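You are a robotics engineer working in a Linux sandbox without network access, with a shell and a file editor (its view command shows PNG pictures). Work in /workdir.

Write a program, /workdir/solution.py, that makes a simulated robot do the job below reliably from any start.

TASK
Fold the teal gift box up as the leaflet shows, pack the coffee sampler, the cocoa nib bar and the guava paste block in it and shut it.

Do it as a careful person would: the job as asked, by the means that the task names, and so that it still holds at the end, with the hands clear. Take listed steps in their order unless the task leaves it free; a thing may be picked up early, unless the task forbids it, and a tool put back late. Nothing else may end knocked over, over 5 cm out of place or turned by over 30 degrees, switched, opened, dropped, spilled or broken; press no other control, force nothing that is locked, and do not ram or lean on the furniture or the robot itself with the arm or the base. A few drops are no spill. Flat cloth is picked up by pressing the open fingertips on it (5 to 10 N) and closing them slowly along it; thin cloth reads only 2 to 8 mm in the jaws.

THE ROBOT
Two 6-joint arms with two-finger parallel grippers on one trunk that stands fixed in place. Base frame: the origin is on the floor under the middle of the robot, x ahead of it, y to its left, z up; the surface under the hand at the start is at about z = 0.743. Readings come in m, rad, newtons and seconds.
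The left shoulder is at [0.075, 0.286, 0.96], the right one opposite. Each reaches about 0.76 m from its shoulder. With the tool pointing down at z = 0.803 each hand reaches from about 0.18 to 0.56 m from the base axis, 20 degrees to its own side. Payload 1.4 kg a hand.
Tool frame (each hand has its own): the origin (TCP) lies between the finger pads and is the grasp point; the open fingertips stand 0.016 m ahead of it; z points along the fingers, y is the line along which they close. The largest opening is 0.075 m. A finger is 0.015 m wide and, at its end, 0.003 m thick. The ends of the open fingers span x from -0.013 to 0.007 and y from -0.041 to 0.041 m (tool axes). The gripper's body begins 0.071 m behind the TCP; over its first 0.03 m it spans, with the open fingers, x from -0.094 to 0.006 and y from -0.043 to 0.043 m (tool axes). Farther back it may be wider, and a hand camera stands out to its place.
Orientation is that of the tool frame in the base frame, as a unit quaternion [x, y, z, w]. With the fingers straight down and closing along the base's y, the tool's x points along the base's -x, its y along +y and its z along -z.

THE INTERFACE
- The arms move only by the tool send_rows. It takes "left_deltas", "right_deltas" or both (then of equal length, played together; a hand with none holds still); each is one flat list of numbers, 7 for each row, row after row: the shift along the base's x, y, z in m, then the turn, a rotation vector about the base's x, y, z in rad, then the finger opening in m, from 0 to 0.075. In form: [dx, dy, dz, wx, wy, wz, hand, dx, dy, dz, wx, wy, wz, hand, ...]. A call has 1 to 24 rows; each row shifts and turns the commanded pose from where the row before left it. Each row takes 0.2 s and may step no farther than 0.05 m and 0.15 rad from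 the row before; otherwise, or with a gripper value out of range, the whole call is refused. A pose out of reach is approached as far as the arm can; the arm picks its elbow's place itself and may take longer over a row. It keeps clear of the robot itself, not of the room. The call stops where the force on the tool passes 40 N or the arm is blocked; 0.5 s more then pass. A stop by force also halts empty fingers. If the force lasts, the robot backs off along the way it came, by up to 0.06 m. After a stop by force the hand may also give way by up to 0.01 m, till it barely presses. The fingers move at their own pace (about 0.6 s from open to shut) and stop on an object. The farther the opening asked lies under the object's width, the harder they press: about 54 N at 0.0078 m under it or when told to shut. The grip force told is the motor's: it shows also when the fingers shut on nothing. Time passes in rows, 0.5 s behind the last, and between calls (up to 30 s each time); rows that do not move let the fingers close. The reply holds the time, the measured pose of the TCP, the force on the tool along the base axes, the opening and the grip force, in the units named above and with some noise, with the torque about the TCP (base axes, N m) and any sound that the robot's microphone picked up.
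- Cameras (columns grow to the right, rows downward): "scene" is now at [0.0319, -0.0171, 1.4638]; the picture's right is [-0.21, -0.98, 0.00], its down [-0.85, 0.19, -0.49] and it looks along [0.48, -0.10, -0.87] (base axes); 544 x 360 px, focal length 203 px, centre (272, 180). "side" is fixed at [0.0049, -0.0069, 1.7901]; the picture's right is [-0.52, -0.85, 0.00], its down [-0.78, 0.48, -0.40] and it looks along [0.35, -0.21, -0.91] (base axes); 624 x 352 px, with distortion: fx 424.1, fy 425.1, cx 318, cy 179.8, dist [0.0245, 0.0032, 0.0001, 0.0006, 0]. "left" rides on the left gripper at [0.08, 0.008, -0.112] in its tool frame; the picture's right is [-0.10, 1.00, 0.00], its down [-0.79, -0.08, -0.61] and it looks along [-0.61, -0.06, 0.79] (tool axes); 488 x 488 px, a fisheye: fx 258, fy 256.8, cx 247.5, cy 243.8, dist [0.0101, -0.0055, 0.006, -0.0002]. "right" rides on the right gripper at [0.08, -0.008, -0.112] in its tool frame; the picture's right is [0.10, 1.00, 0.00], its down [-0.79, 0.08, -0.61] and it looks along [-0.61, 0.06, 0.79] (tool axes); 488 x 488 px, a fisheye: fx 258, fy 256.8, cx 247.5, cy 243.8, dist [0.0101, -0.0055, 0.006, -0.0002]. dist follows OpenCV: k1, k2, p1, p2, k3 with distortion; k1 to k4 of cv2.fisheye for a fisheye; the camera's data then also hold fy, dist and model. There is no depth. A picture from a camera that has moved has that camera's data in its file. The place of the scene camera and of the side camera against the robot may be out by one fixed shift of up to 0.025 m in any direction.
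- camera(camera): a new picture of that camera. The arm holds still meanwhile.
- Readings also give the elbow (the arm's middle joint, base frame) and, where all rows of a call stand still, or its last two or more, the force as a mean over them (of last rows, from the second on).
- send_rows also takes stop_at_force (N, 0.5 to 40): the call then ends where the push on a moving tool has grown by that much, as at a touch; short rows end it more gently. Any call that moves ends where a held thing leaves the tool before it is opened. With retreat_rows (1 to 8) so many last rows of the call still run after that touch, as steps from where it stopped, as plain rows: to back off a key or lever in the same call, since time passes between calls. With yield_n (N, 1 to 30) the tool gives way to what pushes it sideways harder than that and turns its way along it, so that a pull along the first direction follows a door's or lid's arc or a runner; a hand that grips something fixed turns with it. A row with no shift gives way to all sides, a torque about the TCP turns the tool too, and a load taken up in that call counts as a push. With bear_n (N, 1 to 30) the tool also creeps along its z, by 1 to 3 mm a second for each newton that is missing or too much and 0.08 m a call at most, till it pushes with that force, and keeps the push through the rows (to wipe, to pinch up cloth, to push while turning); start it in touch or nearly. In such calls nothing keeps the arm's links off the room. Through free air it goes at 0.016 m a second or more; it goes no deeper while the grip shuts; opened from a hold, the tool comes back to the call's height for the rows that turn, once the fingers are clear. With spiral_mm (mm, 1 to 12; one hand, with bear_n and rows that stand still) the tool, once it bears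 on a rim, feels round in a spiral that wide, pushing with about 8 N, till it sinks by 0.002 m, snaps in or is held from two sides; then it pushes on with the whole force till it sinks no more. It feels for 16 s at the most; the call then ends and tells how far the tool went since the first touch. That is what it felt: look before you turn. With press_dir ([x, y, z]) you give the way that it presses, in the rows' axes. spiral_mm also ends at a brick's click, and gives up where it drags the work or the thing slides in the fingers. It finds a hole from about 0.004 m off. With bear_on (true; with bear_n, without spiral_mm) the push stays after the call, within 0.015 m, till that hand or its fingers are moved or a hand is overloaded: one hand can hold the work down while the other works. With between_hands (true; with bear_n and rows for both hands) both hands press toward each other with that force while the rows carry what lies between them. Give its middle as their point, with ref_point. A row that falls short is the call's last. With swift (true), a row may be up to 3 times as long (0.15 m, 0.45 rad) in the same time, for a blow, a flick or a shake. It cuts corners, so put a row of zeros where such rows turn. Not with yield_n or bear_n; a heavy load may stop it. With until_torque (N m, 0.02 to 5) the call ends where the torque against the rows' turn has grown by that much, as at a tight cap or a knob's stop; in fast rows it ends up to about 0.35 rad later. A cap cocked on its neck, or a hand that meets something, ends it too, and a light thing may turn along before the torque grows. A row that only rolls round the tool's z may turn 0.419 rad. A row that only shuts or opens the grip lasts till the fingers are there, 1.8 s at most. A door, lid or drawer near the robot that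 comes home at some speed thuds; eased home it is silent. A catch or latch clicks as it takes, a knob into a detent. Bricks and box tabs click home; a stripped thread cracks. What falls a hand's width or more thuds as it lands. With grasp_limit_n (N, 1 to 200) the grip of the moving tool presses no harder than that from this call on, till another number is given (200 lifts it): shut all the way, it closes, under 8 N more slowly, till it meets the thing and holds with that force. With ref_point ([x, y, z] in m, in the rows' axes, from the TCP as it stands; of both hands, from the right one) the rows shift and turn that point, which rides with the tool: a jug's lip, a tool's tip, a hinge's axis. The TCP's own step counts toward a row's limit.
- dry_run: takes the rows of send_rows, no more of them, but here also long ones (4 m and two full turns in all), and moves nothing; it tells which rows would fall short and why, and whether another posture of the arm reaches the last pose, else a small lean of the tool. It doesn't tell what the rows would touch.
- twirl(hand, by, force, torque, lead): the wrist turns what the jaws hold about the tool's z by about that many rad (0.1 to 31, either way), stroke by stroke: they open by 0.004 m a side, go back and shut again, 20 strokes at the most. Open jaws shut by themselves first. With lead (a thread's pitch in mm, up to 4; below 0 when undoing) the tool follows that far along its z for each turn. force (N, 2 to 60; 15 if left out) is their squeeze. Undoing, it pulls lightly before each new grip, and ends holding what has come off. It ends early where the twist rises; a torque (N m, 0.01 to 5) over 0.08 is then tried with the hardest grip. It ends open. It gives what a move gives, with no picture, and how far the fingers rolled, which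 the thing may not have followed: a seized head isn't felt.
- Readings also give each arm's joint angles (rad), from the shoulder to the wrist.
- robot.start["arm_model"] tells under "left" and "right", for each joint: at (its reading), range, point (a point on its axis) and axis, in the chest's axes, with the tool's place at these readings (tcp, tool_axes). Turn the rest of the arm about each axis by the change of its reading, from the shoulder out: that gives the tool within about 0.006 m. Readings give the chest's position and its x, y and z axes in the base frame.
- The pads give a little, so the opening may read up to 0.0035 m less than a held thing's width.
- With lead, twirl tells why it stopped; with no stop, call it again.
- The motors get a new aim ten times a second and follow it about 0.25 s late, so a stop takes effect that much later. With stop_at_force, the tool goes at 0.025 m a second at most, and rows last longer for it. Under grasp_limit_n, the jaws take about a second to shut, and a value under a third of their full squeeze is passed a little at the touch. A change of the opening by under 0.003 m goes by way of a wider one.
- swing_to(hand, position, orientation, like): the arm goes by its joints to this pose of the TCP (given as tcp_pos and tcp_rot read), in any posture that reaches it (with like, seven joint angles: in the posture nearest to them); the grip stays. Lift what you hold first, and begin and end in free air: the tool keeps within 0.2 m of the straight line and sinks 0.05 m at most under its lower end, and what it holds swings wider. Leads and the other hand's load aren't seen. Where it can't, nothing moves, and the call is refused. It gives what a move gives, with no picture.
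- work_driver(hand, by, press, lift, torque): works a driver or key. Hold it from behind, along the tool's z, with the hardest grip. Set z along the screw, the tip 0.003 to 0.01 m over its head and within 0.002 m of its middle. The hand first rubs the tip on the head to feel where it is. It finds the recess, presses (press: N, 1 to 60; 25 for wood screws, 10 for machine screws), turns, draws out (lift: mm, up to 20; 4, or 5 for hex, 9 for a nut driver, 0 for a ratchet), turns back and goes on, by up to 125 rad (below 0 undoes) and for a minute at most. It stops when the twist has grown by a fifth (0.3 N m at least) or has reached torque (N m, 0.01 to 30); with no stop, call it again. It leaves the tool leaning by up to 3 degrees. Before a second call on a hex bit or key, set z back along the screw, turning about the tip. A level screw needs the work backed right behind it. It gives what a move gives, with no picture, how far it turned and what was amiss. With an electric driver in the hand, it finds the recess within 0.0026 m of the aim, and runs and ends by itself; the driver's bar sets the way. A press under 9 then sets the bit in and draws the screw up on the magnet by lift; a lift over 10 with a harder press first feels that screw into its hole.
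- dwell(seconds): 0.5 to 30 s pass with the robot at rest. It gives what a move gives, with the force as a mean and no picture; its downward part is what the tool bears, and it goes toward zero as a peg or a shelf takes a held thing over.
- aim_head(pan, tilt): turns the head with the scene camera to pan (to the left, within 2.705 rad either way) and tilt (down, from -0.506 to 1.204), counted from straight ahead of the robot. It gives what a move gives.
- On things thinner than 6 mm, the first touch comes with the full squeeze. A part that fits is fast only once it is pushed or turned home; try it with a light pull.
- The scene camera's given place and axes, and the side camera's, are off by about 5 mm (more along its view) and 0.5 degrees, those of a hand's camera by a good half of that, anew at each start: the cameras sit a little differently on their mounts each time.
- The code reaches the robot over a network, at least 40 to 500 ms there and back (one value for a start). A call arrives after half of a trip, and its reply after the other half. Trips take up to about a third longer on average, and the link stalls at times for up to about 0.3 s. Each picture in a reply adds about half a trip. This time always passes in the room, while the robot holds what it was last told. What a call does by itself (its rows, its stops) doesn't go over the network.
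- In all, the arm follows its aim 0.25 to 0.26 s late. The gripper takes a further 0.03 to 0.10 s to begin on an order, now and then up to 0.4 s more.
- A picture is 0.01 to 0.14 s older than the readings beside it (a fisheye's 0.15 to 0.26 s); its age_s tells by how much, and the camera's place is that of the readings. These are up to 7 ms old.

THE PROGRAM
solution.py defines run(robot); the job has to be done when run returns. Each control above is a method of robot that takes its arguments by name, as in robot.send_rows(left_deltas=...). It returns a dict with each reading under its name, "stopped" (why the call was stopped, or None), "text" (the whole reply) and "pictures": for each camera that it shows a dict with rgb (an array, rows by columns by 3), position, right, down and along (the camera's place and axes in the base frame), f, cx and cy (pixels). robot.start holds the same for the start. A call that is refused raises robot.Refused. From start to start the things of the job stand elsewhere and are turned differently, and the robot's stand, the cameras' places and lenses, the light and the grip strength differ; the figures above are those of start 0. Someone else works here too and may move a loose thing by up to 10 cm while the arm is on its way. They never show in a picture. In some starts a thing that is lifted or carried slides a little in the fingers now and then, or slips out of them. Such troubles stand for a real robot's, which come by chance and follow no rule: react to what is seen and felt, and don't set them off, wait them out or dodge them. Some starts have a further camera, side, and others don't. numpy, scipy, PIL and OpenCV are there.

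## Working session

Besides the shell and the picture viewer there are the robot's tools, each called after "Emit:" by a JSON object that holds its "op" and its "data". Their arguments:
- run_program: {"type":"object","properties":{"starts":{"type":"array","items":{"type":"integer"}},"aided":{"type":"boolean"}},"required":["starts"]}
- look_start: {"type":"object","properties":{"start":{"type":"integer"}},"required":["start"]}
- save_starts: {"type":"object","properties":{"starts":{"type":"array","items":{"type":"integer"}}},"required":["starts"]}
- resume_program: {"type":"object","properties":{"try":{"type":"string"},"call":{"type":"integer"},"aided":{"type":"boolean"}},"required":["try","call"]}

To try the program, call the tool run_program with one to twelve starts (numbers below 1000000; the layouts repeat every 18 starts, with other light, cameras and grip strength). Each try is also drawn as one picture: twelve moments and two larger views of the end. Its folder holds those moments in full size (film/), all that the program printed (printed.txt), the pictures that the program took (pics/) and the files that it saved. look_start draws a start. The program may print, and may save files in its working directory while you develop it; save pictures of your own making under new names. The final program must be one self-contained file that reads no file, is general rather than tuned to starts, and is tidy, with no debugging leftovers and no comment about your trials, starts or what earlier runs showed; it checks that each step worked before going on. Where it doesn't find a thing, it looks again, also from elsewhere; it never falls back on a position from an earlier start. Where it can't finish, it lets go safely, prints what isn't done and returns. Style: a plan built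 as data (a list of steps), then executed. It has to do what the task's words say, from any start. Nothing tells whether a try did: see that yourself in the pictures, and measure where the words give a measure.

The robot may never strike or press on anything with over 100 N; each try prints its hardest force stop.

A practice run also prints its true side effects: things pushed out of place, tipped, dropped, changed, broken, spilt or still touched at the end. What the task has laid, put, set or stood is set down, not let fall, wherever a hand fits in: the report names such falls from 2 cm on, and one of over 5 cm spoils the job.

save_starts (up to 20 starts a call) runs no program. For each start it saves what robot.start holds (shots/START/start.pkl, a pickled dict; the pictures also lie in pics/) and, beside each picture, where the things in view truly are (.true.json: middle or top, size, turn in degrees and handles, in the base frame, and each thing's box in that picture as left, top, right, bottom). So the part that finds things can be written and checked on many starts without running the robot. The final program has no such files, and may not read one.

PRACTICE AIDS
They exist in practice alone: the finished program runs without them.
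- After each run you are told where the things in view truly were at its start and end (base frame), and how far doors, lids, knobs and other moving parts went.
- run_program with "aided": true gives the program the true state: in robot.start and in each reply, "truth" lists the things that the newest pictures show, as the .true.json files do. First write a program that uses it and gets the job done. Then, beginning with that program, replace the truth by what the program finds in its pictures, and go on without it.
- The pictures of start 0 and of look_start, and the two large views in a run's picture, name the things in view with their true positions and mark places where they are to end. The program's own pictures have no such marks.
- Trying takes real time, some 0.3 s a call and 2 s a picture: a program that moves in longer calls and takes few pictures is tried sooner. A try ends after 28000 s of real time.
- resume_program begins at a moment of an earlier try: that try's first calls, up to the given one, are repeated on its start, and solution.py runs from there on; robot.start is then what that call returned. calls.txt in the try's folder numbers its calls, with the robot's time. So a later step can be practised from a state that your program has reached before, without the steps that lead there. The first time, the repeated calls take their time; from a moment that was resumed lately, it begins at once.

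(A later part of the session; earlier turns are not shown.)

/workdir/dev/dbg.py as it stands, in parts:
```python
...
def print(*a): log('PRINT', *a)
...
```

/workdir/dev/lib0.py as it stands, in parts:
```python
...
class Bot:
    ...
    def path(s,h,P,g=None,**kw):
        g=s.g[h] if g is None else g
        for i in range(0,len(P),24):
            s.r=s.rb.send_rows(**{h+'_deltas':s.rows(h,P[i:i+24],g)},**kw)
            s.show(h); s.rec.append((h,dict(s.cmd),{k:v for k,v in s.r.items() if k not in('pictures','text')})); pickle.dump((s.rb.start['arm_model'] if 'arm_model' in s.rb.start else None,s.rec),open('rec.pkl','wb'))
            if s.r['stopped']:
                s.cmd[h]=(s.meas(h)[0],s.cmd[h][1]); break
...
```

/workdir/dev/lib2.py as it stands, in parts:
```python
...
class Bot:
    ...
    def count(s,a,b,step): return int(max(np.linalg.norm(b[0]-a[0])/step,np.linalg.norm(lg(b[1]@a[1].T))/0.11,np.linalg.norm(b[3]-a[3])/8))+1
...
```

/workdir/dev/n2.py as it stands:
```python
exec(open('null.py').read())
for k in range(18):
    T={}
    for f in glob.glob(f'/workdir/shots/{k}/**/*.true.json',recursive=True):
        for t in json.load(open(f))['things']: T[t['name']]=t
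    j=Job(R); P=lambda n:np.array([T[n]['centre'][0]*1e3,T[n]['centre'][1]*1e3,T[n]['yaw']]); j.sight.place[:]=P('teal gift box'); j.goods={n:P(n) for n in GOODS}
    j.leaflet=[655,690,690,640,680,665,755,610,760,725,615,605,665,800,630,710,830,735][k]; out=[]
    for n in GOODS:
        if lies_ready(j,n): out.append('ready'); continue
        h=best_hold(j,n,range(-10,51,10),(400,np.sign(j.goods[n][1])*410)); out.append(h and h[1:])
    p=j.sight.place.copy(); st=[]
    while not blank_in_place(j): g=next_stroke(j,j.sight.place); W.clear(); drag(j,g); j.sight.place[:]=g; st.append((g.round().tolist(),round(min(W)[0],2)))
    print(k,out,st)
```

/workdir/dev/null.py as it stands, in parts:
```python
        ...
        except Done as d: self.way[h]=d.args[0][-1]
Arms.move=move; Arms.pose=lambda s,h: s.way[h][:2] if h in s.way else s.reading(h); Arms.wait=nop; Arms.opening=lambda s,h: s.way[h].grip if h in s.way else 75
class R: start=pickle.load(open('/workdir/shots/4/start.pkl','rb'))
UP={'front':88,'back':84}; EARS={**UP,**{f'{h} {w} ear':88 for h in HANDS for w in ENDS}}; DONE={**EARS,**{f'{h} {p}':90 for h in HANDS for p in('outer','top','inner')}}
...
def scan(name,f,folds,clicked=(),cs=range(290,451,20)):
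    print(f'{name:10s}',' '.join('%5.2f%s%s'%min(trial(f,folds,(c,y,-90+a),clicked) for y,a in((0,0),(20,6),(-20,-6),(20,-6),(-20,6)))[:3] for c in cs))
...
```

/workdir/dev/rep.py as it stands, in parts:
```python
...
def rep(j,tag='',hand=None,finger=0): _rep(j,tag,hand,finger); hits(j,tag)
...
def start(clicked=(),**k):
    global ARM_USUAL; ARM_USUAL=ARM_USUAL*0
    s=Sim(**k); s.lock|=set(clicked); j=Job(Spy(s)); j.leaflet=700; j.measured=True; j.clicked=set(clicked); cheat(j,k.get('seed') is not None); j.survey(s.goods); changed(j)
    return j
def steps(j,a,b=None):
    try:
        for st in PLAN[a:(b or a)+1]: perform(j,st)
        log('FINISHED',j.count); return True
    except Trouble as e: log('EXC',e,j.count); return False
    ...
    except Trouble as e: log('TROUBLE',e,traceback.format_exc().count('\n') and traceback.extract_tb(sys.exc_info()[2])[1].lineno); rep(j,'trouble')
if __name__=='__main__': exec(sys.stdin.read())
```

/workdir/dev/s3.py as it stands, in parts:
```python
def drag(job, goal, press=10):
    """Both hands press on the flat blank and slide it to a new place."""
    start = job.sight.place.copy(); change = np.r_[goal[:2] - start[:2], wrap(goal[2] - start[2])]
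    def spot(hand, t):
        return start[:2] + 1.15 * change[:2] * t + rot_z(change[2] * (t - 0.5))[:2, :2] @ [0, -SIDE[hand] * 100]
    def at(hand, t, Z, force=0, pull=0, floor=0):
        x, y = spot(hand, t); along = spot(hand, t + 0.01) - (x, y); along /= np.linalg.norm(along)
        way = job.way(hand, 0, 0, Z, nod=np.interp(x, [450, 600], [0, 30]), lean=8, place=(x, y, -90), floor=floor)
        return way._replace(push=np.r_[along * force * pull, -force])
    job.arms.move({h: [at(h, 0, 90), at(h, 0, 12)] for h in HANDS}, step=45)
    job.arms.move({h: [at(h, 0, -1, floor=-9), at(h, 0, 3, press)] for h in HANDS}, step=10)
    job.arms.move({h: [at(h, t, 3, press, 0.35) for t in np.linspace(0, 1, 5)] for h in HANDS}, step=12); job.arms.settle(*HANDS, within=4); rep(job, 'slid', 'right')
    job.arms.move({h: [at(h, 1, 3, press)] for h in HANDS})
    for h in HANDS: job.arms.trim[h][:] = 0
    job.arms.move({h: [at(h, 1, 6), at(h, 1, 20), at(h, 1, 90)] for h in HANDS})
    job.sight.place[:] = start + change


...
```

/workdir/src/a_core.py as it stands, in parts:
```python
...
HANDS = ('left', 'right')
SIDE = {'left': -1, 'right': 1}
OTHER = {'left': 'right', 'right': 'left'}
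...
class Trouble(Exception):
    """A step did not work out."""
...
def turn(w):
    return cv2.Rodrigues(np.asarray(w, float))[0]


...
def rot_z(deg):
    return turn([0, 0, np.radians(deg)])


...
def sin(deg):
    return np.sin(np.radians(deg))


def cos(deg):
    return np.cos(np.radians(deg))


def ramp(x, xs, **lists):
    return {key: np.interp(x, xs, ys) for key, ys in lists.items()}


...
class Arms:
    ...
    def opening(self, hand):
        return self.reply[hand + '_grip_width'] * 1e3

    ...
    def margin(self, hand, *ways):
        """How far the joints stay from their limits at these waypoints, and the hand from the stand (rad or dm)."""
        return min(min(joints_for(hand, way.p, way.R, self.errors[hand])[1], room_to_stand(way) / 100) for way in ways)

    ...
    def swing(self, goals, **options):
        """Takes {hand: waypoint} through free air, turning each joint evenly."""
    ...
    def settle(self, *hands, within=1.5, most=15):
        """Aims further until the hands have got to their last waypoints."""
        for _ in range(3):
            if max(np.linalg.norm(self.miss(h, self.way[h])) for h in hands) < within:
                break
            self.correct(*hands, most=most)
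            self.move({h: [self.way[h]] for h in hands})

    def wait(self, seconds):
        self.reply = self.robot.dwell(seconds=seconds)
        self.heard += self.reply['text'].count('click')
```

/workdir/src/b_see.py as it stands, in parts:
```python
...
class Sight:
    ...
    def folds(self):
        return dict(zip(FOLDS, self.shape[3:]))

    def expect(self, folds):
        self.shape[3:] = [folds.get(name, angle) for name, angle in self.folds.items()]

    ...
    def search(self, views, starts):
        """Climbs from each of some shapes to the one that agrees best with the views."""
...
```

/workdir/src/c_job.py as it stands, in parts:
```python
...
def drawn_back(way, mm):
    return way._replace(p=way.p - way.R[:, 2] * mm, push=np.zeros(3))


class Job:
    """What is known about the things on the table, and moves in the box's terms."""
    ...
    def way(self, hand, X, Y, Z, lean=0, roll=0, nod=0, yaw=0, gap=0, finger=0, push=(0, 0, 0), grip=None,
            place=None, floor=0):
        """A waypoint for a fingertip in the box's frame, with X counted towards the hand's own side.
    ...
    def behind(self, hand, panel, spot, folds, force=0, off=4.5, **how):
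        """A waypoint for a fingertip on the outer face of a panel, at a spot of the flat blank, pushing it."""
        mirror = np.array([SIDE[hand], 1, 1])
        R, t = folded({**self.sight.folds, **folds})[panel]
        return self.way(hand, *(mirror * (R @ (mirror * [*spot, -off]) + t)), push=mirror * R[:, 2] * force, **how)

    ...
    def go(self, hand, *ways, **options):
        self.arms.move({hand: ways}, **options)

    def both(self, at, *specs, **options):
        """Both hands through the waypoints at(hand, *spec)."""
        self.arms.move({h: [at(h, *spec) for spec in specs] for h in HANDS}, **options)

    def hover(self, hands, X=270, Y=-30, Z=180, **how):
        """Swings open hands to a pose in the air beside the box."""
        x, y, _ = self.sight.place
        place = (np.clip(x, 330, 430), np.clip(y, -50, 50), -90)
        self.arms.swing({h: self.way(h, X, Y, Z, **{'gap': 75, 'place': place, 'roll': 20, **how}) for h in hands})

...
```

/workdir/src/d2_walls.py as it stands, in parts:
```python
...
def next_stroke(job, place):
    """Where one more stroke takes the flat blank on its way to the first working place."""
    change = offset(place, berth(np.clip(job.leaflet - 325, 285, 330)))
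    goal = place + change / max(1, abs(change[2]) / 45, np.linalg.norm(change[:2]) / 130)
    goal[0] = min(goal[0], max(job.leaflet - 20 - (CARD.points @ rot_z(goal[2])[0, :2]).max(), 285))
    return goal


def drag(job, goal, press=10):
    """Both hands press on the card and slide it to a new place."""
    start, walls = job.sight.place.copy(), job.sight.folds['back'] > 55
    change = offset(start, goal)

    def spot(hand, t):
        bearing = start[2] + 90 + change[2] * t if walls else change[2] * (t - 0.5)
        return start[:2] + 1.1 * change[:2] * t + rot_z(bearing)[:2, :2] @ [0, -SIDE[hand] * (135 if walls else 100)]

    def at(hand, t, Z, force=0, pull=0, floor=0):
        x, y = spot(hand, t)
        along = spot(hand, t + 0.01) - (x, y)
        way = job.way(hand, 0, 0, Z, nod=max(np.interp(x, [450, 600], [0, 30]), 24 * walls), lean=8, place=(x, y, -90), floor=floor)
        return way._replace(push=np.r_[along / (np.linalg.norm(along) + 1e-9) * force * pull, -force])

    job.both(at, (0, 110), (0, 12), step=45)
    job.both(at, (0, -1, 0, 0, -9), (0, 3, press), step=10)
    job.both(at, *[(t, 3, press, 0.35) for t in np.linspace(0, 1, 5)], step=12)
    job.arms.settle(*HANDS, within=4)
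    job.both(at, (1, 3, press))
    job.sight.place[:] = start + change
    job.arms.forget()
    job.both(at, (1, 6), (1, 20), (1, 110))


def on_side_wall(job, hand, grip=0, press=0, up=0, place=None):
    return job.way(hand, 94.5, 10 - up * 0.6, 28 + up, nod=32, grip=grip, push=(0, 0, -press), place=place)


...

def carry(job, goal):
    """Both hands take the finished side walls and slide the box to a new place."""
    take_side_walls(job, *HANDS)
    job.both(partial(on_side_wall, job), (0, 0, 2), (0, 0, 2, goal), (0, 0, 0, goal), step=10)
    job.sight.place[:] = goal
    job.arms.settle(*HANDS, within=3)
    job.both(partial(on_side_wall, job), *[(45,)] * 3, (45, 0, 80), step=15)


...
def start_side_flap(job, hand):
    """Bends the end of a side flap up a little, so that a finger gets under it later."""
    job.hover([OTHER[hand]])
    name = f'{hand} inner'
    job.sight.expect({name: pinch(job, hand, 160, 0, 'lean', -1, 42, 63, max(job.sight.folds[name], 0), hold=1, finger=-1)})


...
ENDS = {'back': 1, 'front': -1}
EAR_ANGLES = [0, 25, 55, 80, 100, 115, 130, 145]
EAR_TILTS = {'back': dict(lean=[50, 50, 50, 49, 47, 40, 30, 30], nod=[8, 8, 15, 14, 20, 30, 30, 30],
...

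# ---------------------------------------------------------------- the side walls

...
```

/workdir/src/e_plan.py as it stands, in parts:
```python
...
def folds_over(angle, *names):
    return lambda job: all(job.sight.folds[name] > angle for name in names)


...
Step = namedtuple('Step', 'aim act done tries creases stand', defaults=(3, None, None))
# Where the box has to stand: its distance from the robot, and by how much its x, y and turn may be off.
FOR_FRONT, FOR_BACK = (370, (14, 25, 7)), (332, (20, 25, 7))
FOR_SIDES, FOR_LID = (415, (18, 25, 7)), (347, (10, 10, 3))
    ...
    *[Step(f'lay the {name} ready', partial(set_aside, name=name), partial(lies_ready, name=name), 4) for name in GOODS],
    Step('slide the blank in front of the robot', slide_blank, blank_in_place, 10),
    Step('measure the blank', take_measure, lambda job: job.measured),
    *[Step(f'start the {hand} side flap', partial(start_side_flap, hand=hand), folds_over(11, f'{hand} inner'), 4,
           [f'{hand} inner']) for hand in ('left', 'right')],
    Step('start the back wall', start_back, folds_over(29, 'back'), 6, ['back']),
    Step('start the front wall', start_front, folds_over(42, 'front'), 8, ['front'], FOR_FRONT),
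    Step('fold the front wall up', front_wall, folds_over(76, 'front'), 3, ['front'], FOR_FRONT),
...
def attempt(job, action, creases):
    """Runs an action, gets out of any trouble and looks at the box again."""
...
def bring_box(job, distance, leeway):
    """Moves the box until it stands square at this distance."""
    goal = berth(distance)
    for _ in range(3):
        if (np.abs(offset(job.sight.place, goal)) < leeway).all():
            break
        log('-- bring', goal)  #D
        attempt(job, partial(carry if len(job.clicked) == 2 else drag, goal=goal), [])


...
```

```bash
cd /workdir/dev; cat > /tmp/n3.py <<'E'
exec(open('null.py').read())
cs=range(290,411,15); print(' '*10,*['%9d'%c for c in cs])
scan('side',lambda j:start_side_flap(j,'right'),{},cs=cs)
scan('back',start_back,{},cs=cs); scan('front',start_front,{},cs=cs); scan('frontwall',front_wall,{'front':50},cs=cs); scan('backwall',back_wall,{'front':85,'back':25},cs=cs)
for c in cs:
    j=Job(R); j.sight.place[:]=(c,0,-90)
    print(c,[ (h,X,next((n for n in range(44,0,-2) if j.arms.margin(h,j.way(h,X,-54.5,3,gap=70,nod=-n,roll=90,finger=1,lean=l))>.1),0)) for h in('left',) for X,l in((62,0),(62,20),(20,0))])
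E
python3 /tmp/n3.py; python3 n2.py
```

```text
                 290       305       320       335       350       365       380       395       410
side       -0.02rj3+  0.13rj3+  0.28rj4+  0.25rj4+  0.22rj4+  0.18rj4+  0.14rj4+  0.10rj4+  0.10rj4+
back        0.05rj3+  0.16rj3+  0.31rj3+  0.34rj4+  0.29rj4+  0.23rj4+  0.14rj4+ -0.00rj4+ -0.20rj4+
front      -0.17lj3+ -0.02lj3+  0.11lj4+  0.11lj4+  0.10lj4+  0.09lj4+  0.10lj4+  0.09lj4+  0.09lj4+
frontwall  -0.35lj3+ -0.20lj3+ -0.05lj3+  0.10lj3+  0.17lj4+  0.17lj4+  0.17lj4+  0.17lj4+  0.17lj4+
backwall    0.05rj6-  0.05lj4-  0.05lj4-  0.05lj4-  0.05lj4-  0.04lj4+ -0.05lj4+ -0.20lj4+ -0.33lj4+
290 [('left', 62, 44), ('left', 62, 44), ('left', 20, 44)]
305 [('left', 62, 44), ('left', 62, 44), ('left', 20, 44)]
320 [('left', 62, 44), ('left', 62, 44), ('left', 20, 42)]
335 [('left', 62, 42), ('left', 62, 44), ('left', 20, 40)]
350 [('left', 62, 40), ('left', 62, 44), ('left', 20, 36)]
365 [('left', 62, 38), ('left', 62, 44), ('left', 20, 34)]
380 [('left', 62, 36), ('left', 62, 44), ('left', 20, 32)]
395 [('left', 62, 34), ('left', 62, 44), ('left', 20, 30)]
410 [('left', 62, 32), ('left', 62, 42), ('left', 20, 28)]
0 [(168, -10, 15), (0, 30, 0), 'ready'] [([330.0, 0.0, -90.0], 0.0)]
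1 [(180, 30, 0), 'ready', (180, 30, 0)] [([330.0, 0.0, -90.0], -0.22)]
2 ['ready', (180, 30, 0), (0, 30, 0)] [([330.0, 0.0, -90.0], -0.18)]
3 [(180, -10, 8), (180, 30, 0), 'ready'] [([315.0, 0.0, -90.0], 0.05)]
4 [(0, 30, 0), 'ready', 'ready'] [([330.0, 0.0, -90.0], 0.15)]
5 [(180, -10, 0), (180, 30, 0), (180, 20, 0)] [([330.0, 0.0, -90.0], 0.15)]
6 ['ready', 'ready', (180, 20, 0)] [([331.0, 1.0, -90.0], 0.11)]
7 [(180, 30, 0), (0, 30, 0), 'ready'] [([285.0, -11.0, -86.0], -0.26)]
8 [(180, 0, 0), 'ready', 'ready'] [([336.0, 3.0, -92.0], 0.11)]
9 [(180, 30, 0), 'ready', (0, 30, 0)] [([330.0, 0.0, -90.0], 0.15)]
10 [(0, 30, 0), (0, 30, 0), (24, -10, 15)] [([290.0, 0.0, -90.0], 0.07)]
11 [None, (0, 30, 0), (180, 30, 0)] [([284.0, -8.0, -92.0], -0.32)]
12 [(180, -10, 8), (0, 30, 0), (180, 30, 0)] [([330.0, 0.0, -90.0], 0.12)]
13 [(180, 30, 0), (0, 30, 0), (180, 30, 0)] [([473.0, -3.0, 170.0], 0.12), ([409.0, -2.0, 215.0], 0.41), ([344.0, -0.0, 260.0], 0.31), ([330.0, 0.0, 270.0], 0.51)]
14 ['ready', (180, -10, 15), (0, 30, 0)] [([382.0, 44.0, 28.0], 0.11), ([353.0, 27.0, -17.0], 0.42), ([310.0, 10.0, -62.0], -0.0), ([305.0, 0.0, -90.0], 0.12)]
15 [(180, 30, 0), (180, 30, 0), (0, 30, 0)] [([329.0, -6.0, -90.0], 0.17)]
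16 [(0, 30, 0), 'ready', 'ready'] [([330.0, 0.0, -90.0], 0.12)]
17 [(180, 30, 0), (0, 30, 0), (180, 30, 0)] [([330.0, 0.0, -90.0], 0.13)]
```

```bash
cd /workdir/dev; python3 - <<'E'
p='../src/d2_walls.py'; s=open(p).read()
def R(a,b):
    global s
    assert s.count(a)==1,(a,s.count(a)); s=s.replace(a,b)
R("np.clip(job.leaflet - 325, 285, 330)","np.clip(job.leaflet - 325, 300, 350)")
R(".max(), 285))",".max(), 300))")
R('''    start, walls = job.sight.place.copy(), job.sight.folds['back'] > 55
''','''    start = job.sight.place.copy()
''')
R('''        bearing = start[2] + 90 + change[2] * t if walls else change[2] * (t - 0.5)
        return start[:2] + 1.1 * change[:2] * t + rot_z(bearing)[:2, :2] @ [0, -SIDE[hand] * (135 if walls else 100)]
''','''        return start[:2] + 1.1 * change[:2] * t + rot_z(change[2] * (t - 0.5))[:2, :2] @ [0, -SIDE[hand] * 100]
''')
R("nod=max(np.interp(x, [450, 600], [0, 30]), 24 * walls), lean=8","nod=np.interp(x, [210, 300, 450, 600], [-30, 0, 0, 30]), lean=8")
R("    job.both(at, (0, 110), (0, 12), step=45)\n","    job.arms.swing({h: at(h, 0, 110) for h in HANDS})\n    job.both(at, (0, 12), step=45)\n")
R('''def on_side_wall(''','''def on_front_wall(job, hand, grip=0, out=0, press=0, angle=None, place=None):
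    a = angle or job.sight.folds['front']
    way = job.way(hand, 42, -61.5 - 38 * cos(a), 1.5 + 38 * sin(a), lean=36, roll=90, nod=90 - a, grip=grip, place=place)
    return drawn_back(way, out)._replace(push=np.array([0, 0, -press]))


def take_front_wall(job, hand):
    at = partial(on_front_wall, job, hand)
    job.arms.swing({hand: at(45, 120)})
    job.go(hand, at(45, 50))
    job.arms.settle(hand, within=2)
    job.go(hand, at(45), step=15)
    job.arms.settle(hand)
    job.go(hand, *[at()] * 4, grasp_limit_n=200)
    rep(job, 'front wall', hand)  #D
    if not 0.8 < job.arms.opening(hand) < 7:
        raise Trouble('the hand missed the front wall')


def carry_by_front(job, goal, hand='left'):
    """One hand takes the front wall and slides the box to a new place."""
    at = partial(on_front_wall, job, hand)
    take_front_wall(job, hand)
    job.go(hand, at(0, 2), at(0, 2, place=goal), at(place=goal), step=10)
    job.sight.place[:] = goal
    job.arms.settle(hand, within=3)
    job.go(hand, *[at(40)] * 3, at(40, 100), step=15)


def on_side_wall(''')
R("def carry(job, goal):","def carry_by_sides(job, goal):")
a=s.index("EAR_ANGLES"); b=s.index("# ---------------------------------------------------------------- the side walls")
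s=s[:a]+'''
# The strokes that fold an ear: the ear's angles along each, and the hand's tilts at them.
# The first stroke on a back ear brings it forward, so that the hand stays clear of the wing above it.
EAR_STROKES = {
    'back': [([-18, 25, 72], dict(lean=[54, 54, 58], nod=[8, 8, 12], roll=[0, 0, 0])),
             ([15, 55, 100, 115, 130, 142], dict(lean=[50, 50, 47, 40, 30, 30], nod=[28, 24, 22, 30, 30, 30], roll=[80] * 6))],
    'front': [([-22, 25, 55, 80, 100, 115, 130, 140], dict(
        lean=[30, 33, 46, 48, 48, 48, 46, 42], nod=[32, 32, 22, 12, 3, 0, 0, -5], roll=[80, 80, 80, 80, 80, 75, 62, 60]))]}


def fold_ear(job, hand, wall):
    """A fingertip pushes an ear far in, so that it springs back to a right angle."""
    name, end = f'{hand} {wall} ear', ENDS[wall]

    def at(a, force=1, r=44, high=None, off=6):
        high = high or np.interp(a, [0, 75, 150], [17, 26, 13])
        return job.behind(hand, name, (95 + r, end * (61.5 + high)), {name: a}, force * max(a, 0) / 45, off, **ramp(a, angles, **tilts))

    for angles, tilts in EAR_STROKES[wall]:
        first, top = angles[0], angles[-1]
        job.arms.swing({hand: drawn_back(at(first, 0, 85, 25, 9), 70)})
        job.go(hand, at(first, 0, 85, 25, 9), at(first, 0, 44, 20, 9))
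        job.go(hand, *map(at, np.linspace(first + 20, top, 9)), step=10)
        rep(job, f'{wall} top', hand)  #D
        job.sight.expect({name: 0.61 * top})
        job.arms.wait(10 if top > 90 else 2)
        rest = 0.5 * top
        job.go(hand, *[at(a, (a - rest) / (top - rest), high=20) for a in np.linspace(top - 10, rest, 4)], step=12)
        job.go(hand, drawn_back(at(rest, 0, 50, 25, 15), 90))


def ear_is_in(job, hand, wall):
    return job.sight.folds[f'{hand} {wall} ear'] > 70


def fold_ears(job, hand):
    """Folds the two ears of one side in while the other hand holds the front wall, leaning out a little."""
    other = OTHER[hand]
    hold = partial(on_front_wall, job, other)
    job.hover([hand])
    take_front_wall(job, other)
    job.go(other, hold(press=3))
    if not ear_is_in(job, hand, 'back'):
        fold_ear(job, hand, 'back')
    if not ear_is_in(job, hand, 'front'):
        job.sight.expect({'front': 83})
        job.go(other, hold(press=3), step=8)
        fold_ear(job, hand, 'front')
    job.sight.expect({'front': 87})
    job.go(other, hold(), *[hold(40)] * 3, hold(40, 100), step=15)


'''+s[b:]
open(p,'w').write(s)
p='../src/e_plan.py'; s=open(p).read()
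R("FOR_FRONT, FOR_BACK = (370, (14, 25, 7)), (332, (20, 25, 7))","FOR_FRONT, FOR_BACK = (350, (16, 25, 7)), (328, (32, 25, 7))")
R("folds_over(11, f'{hand} inner'), 4,","folds_over(11, f'{hand} inner'), 8,")
R("folds_over(29, 'back'), 6,","folds_over(20, 'back'), 12,")
R("folds_over(42, 'front'), 8,","folds_over(42, 'front'), 12,")
R("blank_in_place, 10)","blank_in_place, 20)")
R("        attempt(job, partial(carry if len(job.clicked) == 2 else drag, goal=goal), [])","""        means = carry_by_sides if len(job.clicked) == 2 else carry_by_front if job.sight.folds['front'] > 70 else drag
        attempt(job, partial(means, goal=goal), [])""")
open(p,'w').write(s)
E
time python3 rep.py <<'E'
j=start(place=(416,-17,-89),folds=dict(FW=88,BW=89,LIW=20,RIW=22,LFE=-10,RFE=-13),mu=(.8,.55,.35))
steps(j,12,13)
j=start(place=(394,-5,-96),folds=dict(FW=82,BW=72,LIW=14,RIW=14,LFE=-10,RFE=-12),seed=1)
steps(j,12)
E
```

```text
== 12a fold the right ears in call 0 t=0
  5 front wall l[ 42 -62  40] g3 F[-4 -4  2] box[417 -17 -88] 
        lF+:FW=27 lF-:FW=14
  9 back top r[116  26  27] g-3 F[ 4  8 -3] box[415 -17 -89] tilt3 z0.7488 front=92 RBE=67
        lF+:FW=25 lF-:FW=14 rF-:RBE=0 rF+:RBE=2
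  15 back top r[66 42 26] g-3 F[ 7 -7  5] box[416 -16 -87] back=85 front=88 RBE=147
        lF+:FW=23 lF-:FW=13 rF+:RBE=3 rF-:RBE=4
  22 front top r[ 70 -34  23] g-3 F[ 6 -5  5] box[419 -12 -87] back=89 front=82 RBE=86 RFE=135
        lF+:FW=23 lF-:FW=13 rF-:RBE=4 rF+:RBE=0 rF-:RFE=3 rF+:RFE=6
  28 look  box[416 -11 -88] front=88 RFE=79
        lF+:FW=28 lF-:FW=15 rF+:RFE=5
== 13a fold the left ears in call 28 t=80
  33 front wall r[ 42 -62  40] g3 F[ 3 -5  2] box[418 -10 -88] 
        rF-:FW=28 rF+:FW=14
  37 back top l[116  28  26] g-3 F[-3  8 -4] box[417 -10 -87] tilt3 z0.7481 front=91 LBE=67
        rF-:FW=21 rF+:FW=12 lF-:LBE=0 lF+:LBE=2
  43 back top l[67 43 26] g-3 F[-8 -6  5] box[420 -12 -89] back=86 front=88 LBE=145
        rF-:FW=23 rF+:FW=14 lF+:LBE=3 lF-:LBE=4
  margin left -0.12 [265. 198. 826.] [ 0.45 -0.48  3.02 -0.11  1.34 -0.98] ['swing:262', 'fold_ear:1233', 'fold_ears:1260']
  trouble: the left hand cannot reach
TROUBLE Trouble('the left hand cannot reach') ['fold_ears:1260', 'fold_ear:1233', 'swing:262']
  47 exc l[193  -4  81] g-3 F[ 1  6 -3] box[418 -11 -88] back=89 front=83 LBE=85
        rF-:FW=23 rF+:FW=15 lF-:LBE=4 lF+:LBE=1
  47 exc r[ 42 -64  38] g3 F[-2  7  0] box[418 -11 -88] 
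  56 look  box[418 -11 -88] front=88
        rF-:FW=9 rF+:FW=9
== 13b fold the left ears in call 56 t=142
  63 front wall r[ 41 -61  40] g3 F[ 3 -5  2] box[419 -11 -88] front=91
        rF-:FW=28 rF+:FW=14
  margin left -0.09 [269. 200. 826.] [ 0.43 -0.46  3.01 -0.12  1.33 -1.  ] ['swing:262', 'fold_ear:1233', 'fold_ears:1260']
  trouble: the left hand cannot reach
TROUBLE Trouble('the left hand cannot reach') ['fold_ears:1260', 'fold_ear:1233', 'swing:262']
  65 exc l[272 -24 182] g75 F[-1  0 -2] box[418 -11 -88] front=85
        rF-:FW=22 rF+:FW=13
  65 exc r[ 42 -65  39] g3 F[-2  6  2] box[418 -11 -88] 
  74 look  box[418 -11 -88] front=88
        rF-:FW=12 rF+:FW=8
== 13c fold the left ears in call 74 t=170
  81 front wall r[ 41 -58  43] g3 F[ 3 -5  3] box[420 -10 -88] tilt1 z0.7462 front=91
        rF-:FW=15 rF+:FW=17
  margin left -0.09 [268. 199. 826.] [ 0.43 -0.46  3.01 -0.12  1.33 -0.99] ['swing:262', 'fold_ear:1233', 'fold_ears:1260']
  trouble: the left hand cannot reach
TROUBLE Trouble('the left hand cannot reach') ['fold_ears:1260', 'fold_ear:1233', 'swing:262']
  83 exc l[271 -21 185] g75 F[0 7 1] box[421 -11 -88] front=84
        rF-:FW=22 rF+:FW=18
  83 exc r[ 42 -63  39] g3 F[-2  7  1] box[421 -11 -88] 
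  92 look  box[421 -11 -88] front=88
        rF-:FW=21 rF+:FW=12
EXC it did not work in 3 tries {12: 1, 13: 3}
== 12a fold the right ears in call 0 t=0
-- bring [415.   0. -90.]
  4 front wall l[ 43 -67  38] g3 F[-3 -4  2] box[396  -4 -95] 
        lF+:FW=31 lF-:FW=14
  8 look  box[415   0 -89] 
        lF+:FW=31 lF-:FW=14
  13 front wall l[ 43 -68  38] g3 F[-3 -4  2] box[417   0 -88] 
        lF+:FW=12 lF-:FW=9
  17 back top r[115  35  37] g-3 F[ 4  8 -3] box[420   0 -88] tilt6 z0.751 front=85 RBE=68
        lF+:FW=24 lF-:FW=13 rF-:RBE=1 rF+:RBE=2
  23 back top r[63 46 33] g-3 F[ 6 -6  4] box[424   5 -86] back=67 front=79 RBE=132
        lF+:FW=25 lF-:FW=12 rF+:RBE=2 rF-:RBE=3
  30 front top r[ 70 -31  20] g-3 F[ 6 -4  4] box[422   7 -87] back=71 front=83 RBE=77 RFE=135
        lF+:FW=25 lF-:FW=13 rF-:RBE=3 rF+:RBE=0 rF-:RFE=3 rF+:RFE=4
  36 look  box[419   5 -88] RFE=79
        lF+:FW=25 lF-:FW=13 rF+:RFE=4
FINISHED {12: 1}
real	0m28.706s
user	0m28.777s
sys	0m0.063s
```

```bash
cd /workdir/dev; python3 - <<'E'
p='../src/d2_walls.py'; s=open(p).read()
def R(a,b):
    global s
    assert s.count(a)==1,(a,s.count(a)); s=s.replace(a,b)
R("        job.arms.swing({hand: drawn_back(at(first, 0, 85, 25, 9), 70)})\n","        job.arms.swing({hand: at(first, 0, 125, 85, 9)})\n")
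R("        rep(job, f'{wall} top', hand)  #D\n","        job.arms.settle(hand, within=4, most=8)\n        rep(job, f'{wall} top', hand)  #D\n")
R("        rest = 0.5 * top\n","        job.arms.trim[hand] *= 0.3\n        rest = 0.5 * top\n")
open(p,'w').write(s)
E
cat > batch.py <<'E'
# usage inside rep.py: batch(fn, seeds) ; fn(seed, rng) -> text
import multiprocessing as mp
def _one(seed):
    global QUIET; QUIET=True; LINES.clear()
    try: out=_FN(seed,np.random.default_rng(1000+seed))
    except Exception as e: out='ERR '+traceback.format_exc()[-400:]
    open(f'/tmp/sim{seed}.txt','w').write('\n'.join(LINES)+'\n')
    return f'{seed} {out} '+' '.join(l[8:70] for l in LINES if l.startswith('TROUBLE'))[:130]
def batch(fn,seeds):
    global _FN; _FN=fn
    with mp.get_context('fork').Pool(2) as p:
        for l in p.imap(_one,seeds): builtins.print(l,flush=True)
def state(j,*names): return ' '.join(f"{short_(n)}={j.robot.T[n]['now']:.0f}" for n in names)
short_=short
def peak(pat):
    out={}
    for l in LINES:
        for k,v in re.findall(r'(\S+:\S+)=(\d+)',l):
            if re.search(pat,k): out[k]=max(out.get(k,0),int(v))
    return ' '.join(f'{k}={v}' for k,v in out.items())
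def mus(r): return (r.uniform(.35,.8),r.uniform(.5,.7),r.uniform(.3,.45))
E
sed -i "s#^if __name__=='__main__': exec(sys.stdin.read())#exec(open('/workdir/dev/batch.py').read())\nif __name__=='__main__': exec(sys.stdin.read())#" rep.py
export OMP_NUM_THREADS=1; time python3 rep.py <<'E'
def f(seed,r):
    j=start(place=(415+r.uniform(-17,17),r.uniform(-24,24),-90+r.uniform(-6,6)),folds=dict(FW=r.uniform(78,92),BW=r.uniform(70,92),LIW=r.uniform(12,28),RIW=r.uniform(12,28),LFE=-10,RFE=-13,RLW=r.uniform(-5,5),LLW=r.uniform(-5,5)),seed=seed,mu=mus(r))
    a=state(j,'front','back'); ok=steps(j,12,13)
    return f"{ok} {list(j.count.values())} {a} -> {state(j,'front','back','lid','right back ear','right front ear','left back ear','left front ear','left wing','right wing')} {peak('LW|lid|TF|IW|OW|table|plat|BW')}"
batch(f,range(12))
E
```

```text
0 True [1, 1] front=81 back=81 -> front=81 back=81 lid=-0 RBE=86 RFE=79 LBE=82 LFE=81 LW=0 RW=3  
1 False [2, 3] front=90 back=70 -> front=90 back=70 lid=-1 RBE=76 RFE=78 LBE=40 LFE=74 LW=-4 RW=-4  Trouble('the right hand cannot reach') ['fold_ears:1262', 'fol
2 False [1, 3] front=83 back=76 -> front=83 back=77 lid=-1 RBE=75 RFE=78 LBE=78 LFE=-10 LW=3 RW=-4  Trouble('the left hand cannot reach') ['fold_ears:1262', 'fold Trouble('the left hand cannot reach') ['fold_ears:1262', 'fold Trou
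3 True [1, 1] front=87 back=86 -> front=87 back=86 lid=-0 RBE=83 RFE=82 LBE=85 LFE=77 LW=5 RW=1  
4 False [3] front=83 back=83 -> front=83 back=83 lid=-0 RBE=83 RFE=-13 LBE=-0 LFE=-10 LW=-2 RW=1  Trouble('the right hand cannot reach') ['fold_ears:1262', 'fol Trouble('the right hand cannot reach') ['fold_ears:1262', 'fol Trou
5 False [3] front=87 back=88 -> front=87 back=88 lid=-0 RBE=81 RFE=-13 LBE=-0 LFE=-10 LW=2 RW=-0  Trouble('the right hand cannot reach') ['fold_ears:1262', 'fol Trouble('the right hand cannot reach') ['fold_ears:1262', 'fol Trou
6 False [3] front=81 back=87 -> front=81 back=87 lid=-0 RBE=83 RFE=-13 LBE=-0 LFE=-10 LW=2 RW=-1  Trouble('the right hand cannot reach') ['fold_ears:1262', 'fol Trouble('the right hand cannot reach') ['fold_ears:1262', 'fol Trou
7 False [1, 3] front=81 back=82 -> front=81 back=83 lid=-0 RBE=73 RFE=80 LBE=79 LFE=-10 LW=-1 RW=-3  Trouble('the left hand cannot reach') ['fold_ears:1262', 'fold Trouble('the left hand cannot reach') ['fold_ears:1262', 'fold Trou
8 False [3] front=92 back=92 -> front=92 back=91 lid=0 RBE=76 RFE=-13 LBE=0 LFE=-10 LW=-2 RW=-5  Trouble('the right hand cannot reach') ['fold_ears:1262', 'fol Trouble('the right hand cannot reach') ['fold_ears:1262', 'fol Trou
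9 True [3, 2] front=82 back=88 -> front=82 back=88 lid=-0 RBE=73 RFE=79 LBE=76 LFE=81 LW=-5 RW=-0 lpalm:LIW=8 lcam:table=20 lF+:table=41 lF-:table=11 Trouble('the right hand cannot reach') ['fold_ears:1262', 'fol Trouble('the right hand cannot reach') ['fold_ears:1262', 'fol Trou
10 True [1, 1] front=92 back=89 -> front=91 back=89 lid=-0 RBE=83 RFE=79 LBE=76 LFE=76 LW=-4 RW=1  
11 False [2, 3] front=79 back=71 -> front=79 back=71 lid=-1 RBE=77 RFE=77 LBE=40 LFE=79 LW=5 RW=5 lcam:table=3 lF-:LOW=1 Trouble('the right hand cannot reach') ['fold_ears:1262', 'fol
  trouble: the right hand cannot reach
  trouble: the right hand cannot reach
  trouble: the right hand cannot reach
  trouble: the right hand cannot reach
  trouble: the right hand cannot reach
  trouble: the right hand cannot reach
  trouble: the right hand cannot reach
  trouble: the right hand cannot reach
  trouble: the right hand cannot reach
  trouble: force stop in row 3
  trouble: the left hand cannot reach
  trouble: the left hand cannot reach
  trouble: the left hand cannot reach
  trouble: the right hand cannot reach
  trouble: the right hand cannot reach
  trouble: the right hand cannot reach
  trouble: the right hand cannot reach
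  trouble: the right hand cannot reach
  trouble: the right hand cannot reach
  trouble: the left hand cannot reach
  trouble: the left hand cannot reach
  trouble: the left hand cannot reach
  trouble: the right hand cannot reach
real	2m43.719s
user	5m1.773s
sys	0m0.112s
```

```bash
cd /workdir/dev; sed -i '/^print=builtins.print/d' rep.py; grep -h margin /tmp/sim{1,2,4,9,11}.txt | awk '!s[$2$NF$(NF-1)]++' | head; grep -A8 -B12 'force stop' /tmp/sim9.txt | head -50 | cut -c1-150; sed -n 1,12p /tmp/sim11.txt | cut -c1-150
```

```text
  margin right -0.06 [ 272. -231.  833.] [ 0.22 -0.55  3.    0.03  1.21 -1.14] ['swing:262', 'fold_ear:1233', 'fold_ears:1262']
  margin left -0.18 [261. 208. 833.] [ 0.43 -0.58  3.02 -0.01  1.35 -0.96] ['swing:262', 'fold_ear:1233', 'fold_ears:1262']
        lF+:FW=13 lF-:FW=10
  73 front top r[ 64 -32  19] g-3 F[ 5 -4  4] box[413   3 -90] RFE=135
        lF+:FW=28 lF-:FW=14 rF-:RFE=3 rF+:RFE=5
  79 look  box[411   1 -90] front=82 RFE=79
        lF+:FW=23 lF-:FW=13 rF+:RFE=3
== 13a fold the left ears in call 79 t=165
  85 front wall r[ 41 -62  41] g3 F[ 3 -3  2] box[418   0 -91] 
        rF-:FW=27 rF+:FW=14
  92 back top l[121  21  26] g-3 F[-3 -5  5] box[415  -6 -93] LI=30
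        rF-:FW=24 rF+:FW=14 lF+:LBE=5 lpalm:LIW=8
  99 back top l[64 31 17] g-3 F[0 2 4] box[413   0 -91] LI=21
        rF-:FW=25 rF+:FW=14 lpalm:LIW=6 lcam:table=20
TROUBLE Trouble('force stop in row 3') ['fold_ears:1262', 'fold_ear:1235', 'go:728']
  106 exc l[ 146 -103    5] g-3 F[-2  1  2] box[410  -3 -91] 
        rF-:FW=29 rF+:FW=14 lF+:table=41
  106 exc r[ 44 -70  38] g3 F[0 0 0] box[410  -3 -91] 
  115 look  box[ 427    3 -100] 
        lF+:table=1 rF-:FW=11 rF+:FW=9 lF-:table=11 lF+:LFE=0
== 13b fold the left ears in call 115 t=239
-- bring [415.   0. -90.]
  119 front wall l[ 41 -67  39] g3 F[-2 -4  2] box[ 427    2 -100] front=79
== 12a fold the right ears in call 0 t=0
  5 front wall l[ 41 -68  40] g3 F[-3 -4  2] box[409   3 -92] 
        lF+:FW=28 lF-:FW=13
  9 back top r[116  33  37] g-3 F[ 3  7 -3] box[411   3 -92] tilt4 z0.749 front=83 RBE=66
        lF+:FW=21 lF-:FW=13 rF-:RBE=1 rF+:RBE=2
  18 back top r[63 41 30] g-3 F[-2  0  3] box[416   6 -91] front=78 RBE=35
        lF+:FW=22 lF-:FW=12 rF+:RBE=2 rF-:RBE=2
  margin right -0.14 [ 263. -206.  833.] [ 0.42 -0.56  3.01 -0.02  1.33 -0.99] ['swing:262', 'fold_ear:1233', 'fold_ears:1262']
TROUBLE Trouble('the right hand cannot reach') ['fold_ears:1262', 'fold_ear:1233', 'swing:262']
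  22 exc l[ 45 -62  38] g3 F[-2 -5  4] box[413   6 -92] front=82
        lF+:FW=22 lF-:FW=12
  22 exc r[196   4  91] g-3 F[-2  0 -4] box[413   6 -92] 
```

```bash
cd /workdir/dev; cat > ed.py <<'E'
class F:
    def __init__(s,n): import glob; s.p=glob.glob(f'/workdir/src/{n}_*.py')[0]; s.s=open(s.p).read()
    def R(s,a,b): assert s.s.count(a)==1,(a,s.s.count(a)); s.s=s.s.replace(a,b); s.w(); return s
    def S(s,a,b,new): i=s.s.index(a); k=s.s.index(b,i) if b else len(s.s); s.s=s.s[:i]+new+s.s[k:]; s.w(); return s
    def w(s): open(s.p,'w').write(s.s)
E
python3 - <<'E'
from ed import F
f=F('a')
f.R('''    def rows(self, hand, ways):''','''    def eased(self, hand, way):
        """A waypoint, with the hand tilted a little about its fingertip if that brings it within reach."""
        for _ in range(6):
            if self.margin(hand, way) > 0.03:
                break
            tilts = [turn(0.035 * sign * axis) @ way.R for axis in np.eye(3) for sign in (1, -1)]
            way = max((way._replace(R=R, p=way.p + (way.R - R) @ way.point) for R in tilts), key=partial(self.margin, hand))
        return way

    def rows(self, hand, ways):''')
f.R("ends = {h: (dense[h][-1], path[min(i, len(path) - 1)]) for h, path in paths.items()}","ends = {h: (dense[h][-1], self.eased(h, path[min(i, len(path) - 1)])) for h, path in paths.items()}")
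f.R("for way in (self.way[h], goal))","for way in (self.way[h], self.eased(h, goal)))")
f=F('d2')
f.R("'front': [([-22, 25,","'front': [([-20, 25,").R("lean=[30, 33, 46, 48, 48, 48, 46, 42], nod=[32, 32,","lean=[34, 35, 46, 48, 48, 48, 46, 42], nod=[20, 28,")
f.R("job.arms.swing({hand: at(first, 0, 125, 85, 9)})","job.arms.swing({hand: at(first, 0, 100, 95, 9)})")
f.R("job.go(hand, at(first, 0, 85, 25, 9), at(first, 0, 44, 20, 9))","job.go(hand, at(first, 0, 75, 28, 9), at(first, 0, 44, 22, 9), step=20)")
f.R("dict(lean=[54, 54, 58], nod=[8, 8, 12], roll=[0, 0, 0])","dict(lean=[51, 51, 53], nod=[8, 8, 14], roll=[0, 0, 0])")
f.R("dict(lean=[50, 50, 47, 40, 30, 30]","dict(lean=[46, 47, 46, 40, 30, 30]")
f.R("high = high or np.interp(a, [0, 75, 150], [17, 26, 13])","high = high or np.interp(a, [0, 75, 150], [21, 28, 15])")
f.S("def ear_is_in","# ---------------------------------------------------------------- the side walls",'''def back_ear(job, hand):
    """Folds a back ear in while the other hand holds the base down."""
    other = OTHER[hand]

    def pin(Z, press=0, floor=3):
        return job.way(other, 45 + max(Z, 0) * 0.3, -max(Z, 0) * sin(10), Z, lean=32, roll=90, nod=10, floor=floor,
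                       push=(0, 0, -press))

    job.hover([hand])
    job.go(other, pin(110), pin(20))
    job.go(other, *[pin(-9, 0, -1)] * 2, pin(0, 14), step=10)
    fold_ear(job, hand, 'back')
    job.go(other, pin(0), pin(30), pin(110))


def front_ear(job, hand):
    """Folds a front ear in while the other hand holds the wall, leaning out so that the ear clears the floor."""
    other = OTHER[hand]
    hold = partial(on_front_wall, job, other)
    job.hover([hand])
    take_front_wall(job, other)
    job.sight.expect({'front': 83})
    job.go(other, hold(press=3), step=8)
    fold_ear(job, hand, 'front')
    job.sight.expect({'front': 87})
    job.go(other, hold(), *[hold(40)] * 3, hold(40, 100), step=15)


''')
f=F('e')
f.S("    *[Step(f'fold the {hand} ears in'","    *[Step(f'roll the",'''    *[Step(f'fold the {hand} {wall} ear in', partial(fold, hand=hand), folds_over(70, f'{hand} {wall} ear'), 4,
           [f'{hand} {wall} ear', wall], FOR_SIDES) for wall, fold in (('back', back_ear), ('front', front_ear)) for hand in HANDS],
''')
E
cat > /tmp/n3.py <<'E'
exec(open('null.py').read())
cs=range(385,451,15); print(' '*10,*['%9d'%c for c in cs])
scan('bear',lambda j:back_ear(j,'right'),UP,cs=cs); scan('fear',lambda j:front_ear(j,'right'),UP,cs=cs)
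E
sed -i 's/Arms.opening=lambda s,h: s.way\[h\].grip if h in s.way else 75/Arms.opening=lambda s,h: max(s.way[h].grip,3) if h in s.way else 75/' null.py; python3 /tmp/n3.py
export OMP_NUM_THREADS=1; time python3 rep.py <<'E'
def f(seed,r):
    j=start(place=(415+r.uniform(-17,17),r.uniform(-24,24),-90+r.uniform(-6,6)),folds=dict(FW=r.uniform(78,92),BW=r.uniform(70,92),LIW=r.uniform(12,28),RIW=r.uniform(12,28),LFE=-10,RFE=-13,RLW=r.uniform(-5,5),LLW=r.uniform(-5,5)),seed=seed,mu=mus(r))
    a=state(j,'front','back'); ok=steps(j,12,15)
    return f"{ok} {list(j.count.values())} {a} -> {state(j,'front','back','lid','right back ear','right front ear','left back ear','left front ear','left wing','right wing')} {peak('LW|lid|TF|IW|OW|table|plat|BW')}"
batch(f,range(12))
E
```

```text
                 385       400       415       430       445
bear        0.33rj4+  0.23rj4+  0.18rj4+  0.20rj4+  0.04rj4+
fear        0.02rj3+  0.15rj3+  0.22rj3+  0.27rj3+  0.28rj4+
0 True [1, 1, 1, 1] front=81 back=81 -> front=81 back=81 lid=-0 RBE=89 RFE=79 LBE=84 LFE=83 LW=0 RW=3  
1 True [1, 1, 1, 1] front=90 back=70 -> front=90 back=70 lid=-1 RBE=85 RFE=80 LBE=84 LFE=75 LW=-4 RW=-4  
2 True [1, 1, 1, 1] front=83 back=76 -> front=84 back=77 lid=-1 RBE=86 RFE=82 LBE=85 LFE=79 LW=3 RW=-4  
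3 True [1, 1, 1, 1] front=87 back=86 -> front=87 back=86 lid=-0 RBE=86 RFE=82 LBE=88 LFE=76 LW=5 RW=1  
4 True [1, 1, 1, 1] front=83 back=83 -> front=83 back=83 lid=-0 RBE=85 RFE=81 LBE=87 LFE=81 LW=-2 RW=1  
5 True [1, 1, 1, 1] front=87 back=88 -> front=87 back=88 lid=-0 RBE=85 RFE=79 LBE=86 LFE=77 LW=2 RW=-0 lpalm:LLW=0 
6 True [1, 1, 1, 1] front=81 back=87 -> front=81 back=88 lid=-0 RBE=87 RFE=82 LBE=82 LFE=80 LW=2 RW=-1  
7 True [1, 1, 1, 1] front=81 back=82 -> front=81 back=83 lid=-0 RBE=84 RFE=81 LBE=86 LFE=80 LW=-1 RW=-3  
8 True [1, 1, 1, 1] front=92 back=92 -> front=91 back=91 lid=0 RBE=84 RFE=80 LBE=87 LFE=77 LW=-2 RW=-5 lpalm:LLW=1 
9 True [1, 1, 1, 1] front=82 back=88 -> front=82 back=88 lid=-0 RBE=82 RFE=77 LBE=85 LFE=80 LW=-5 RW=-0  
10 True [1, 1, 1, 1] front=92 back=89 -> front=91 back=89 lid=-0 RBE=86 RFE=79 LBE=84 LFE=78 LW=-4 RW=1  
11 True [1, 1, 1, 1] front=79 back=71 -> front=79 back=71 lid=-1 RBE=84 RFE=80 LBE=83 LFE=79 LW=5 RW=5  
real	2m5.823s
user	4m1.133s
sys	0m0.117s
```

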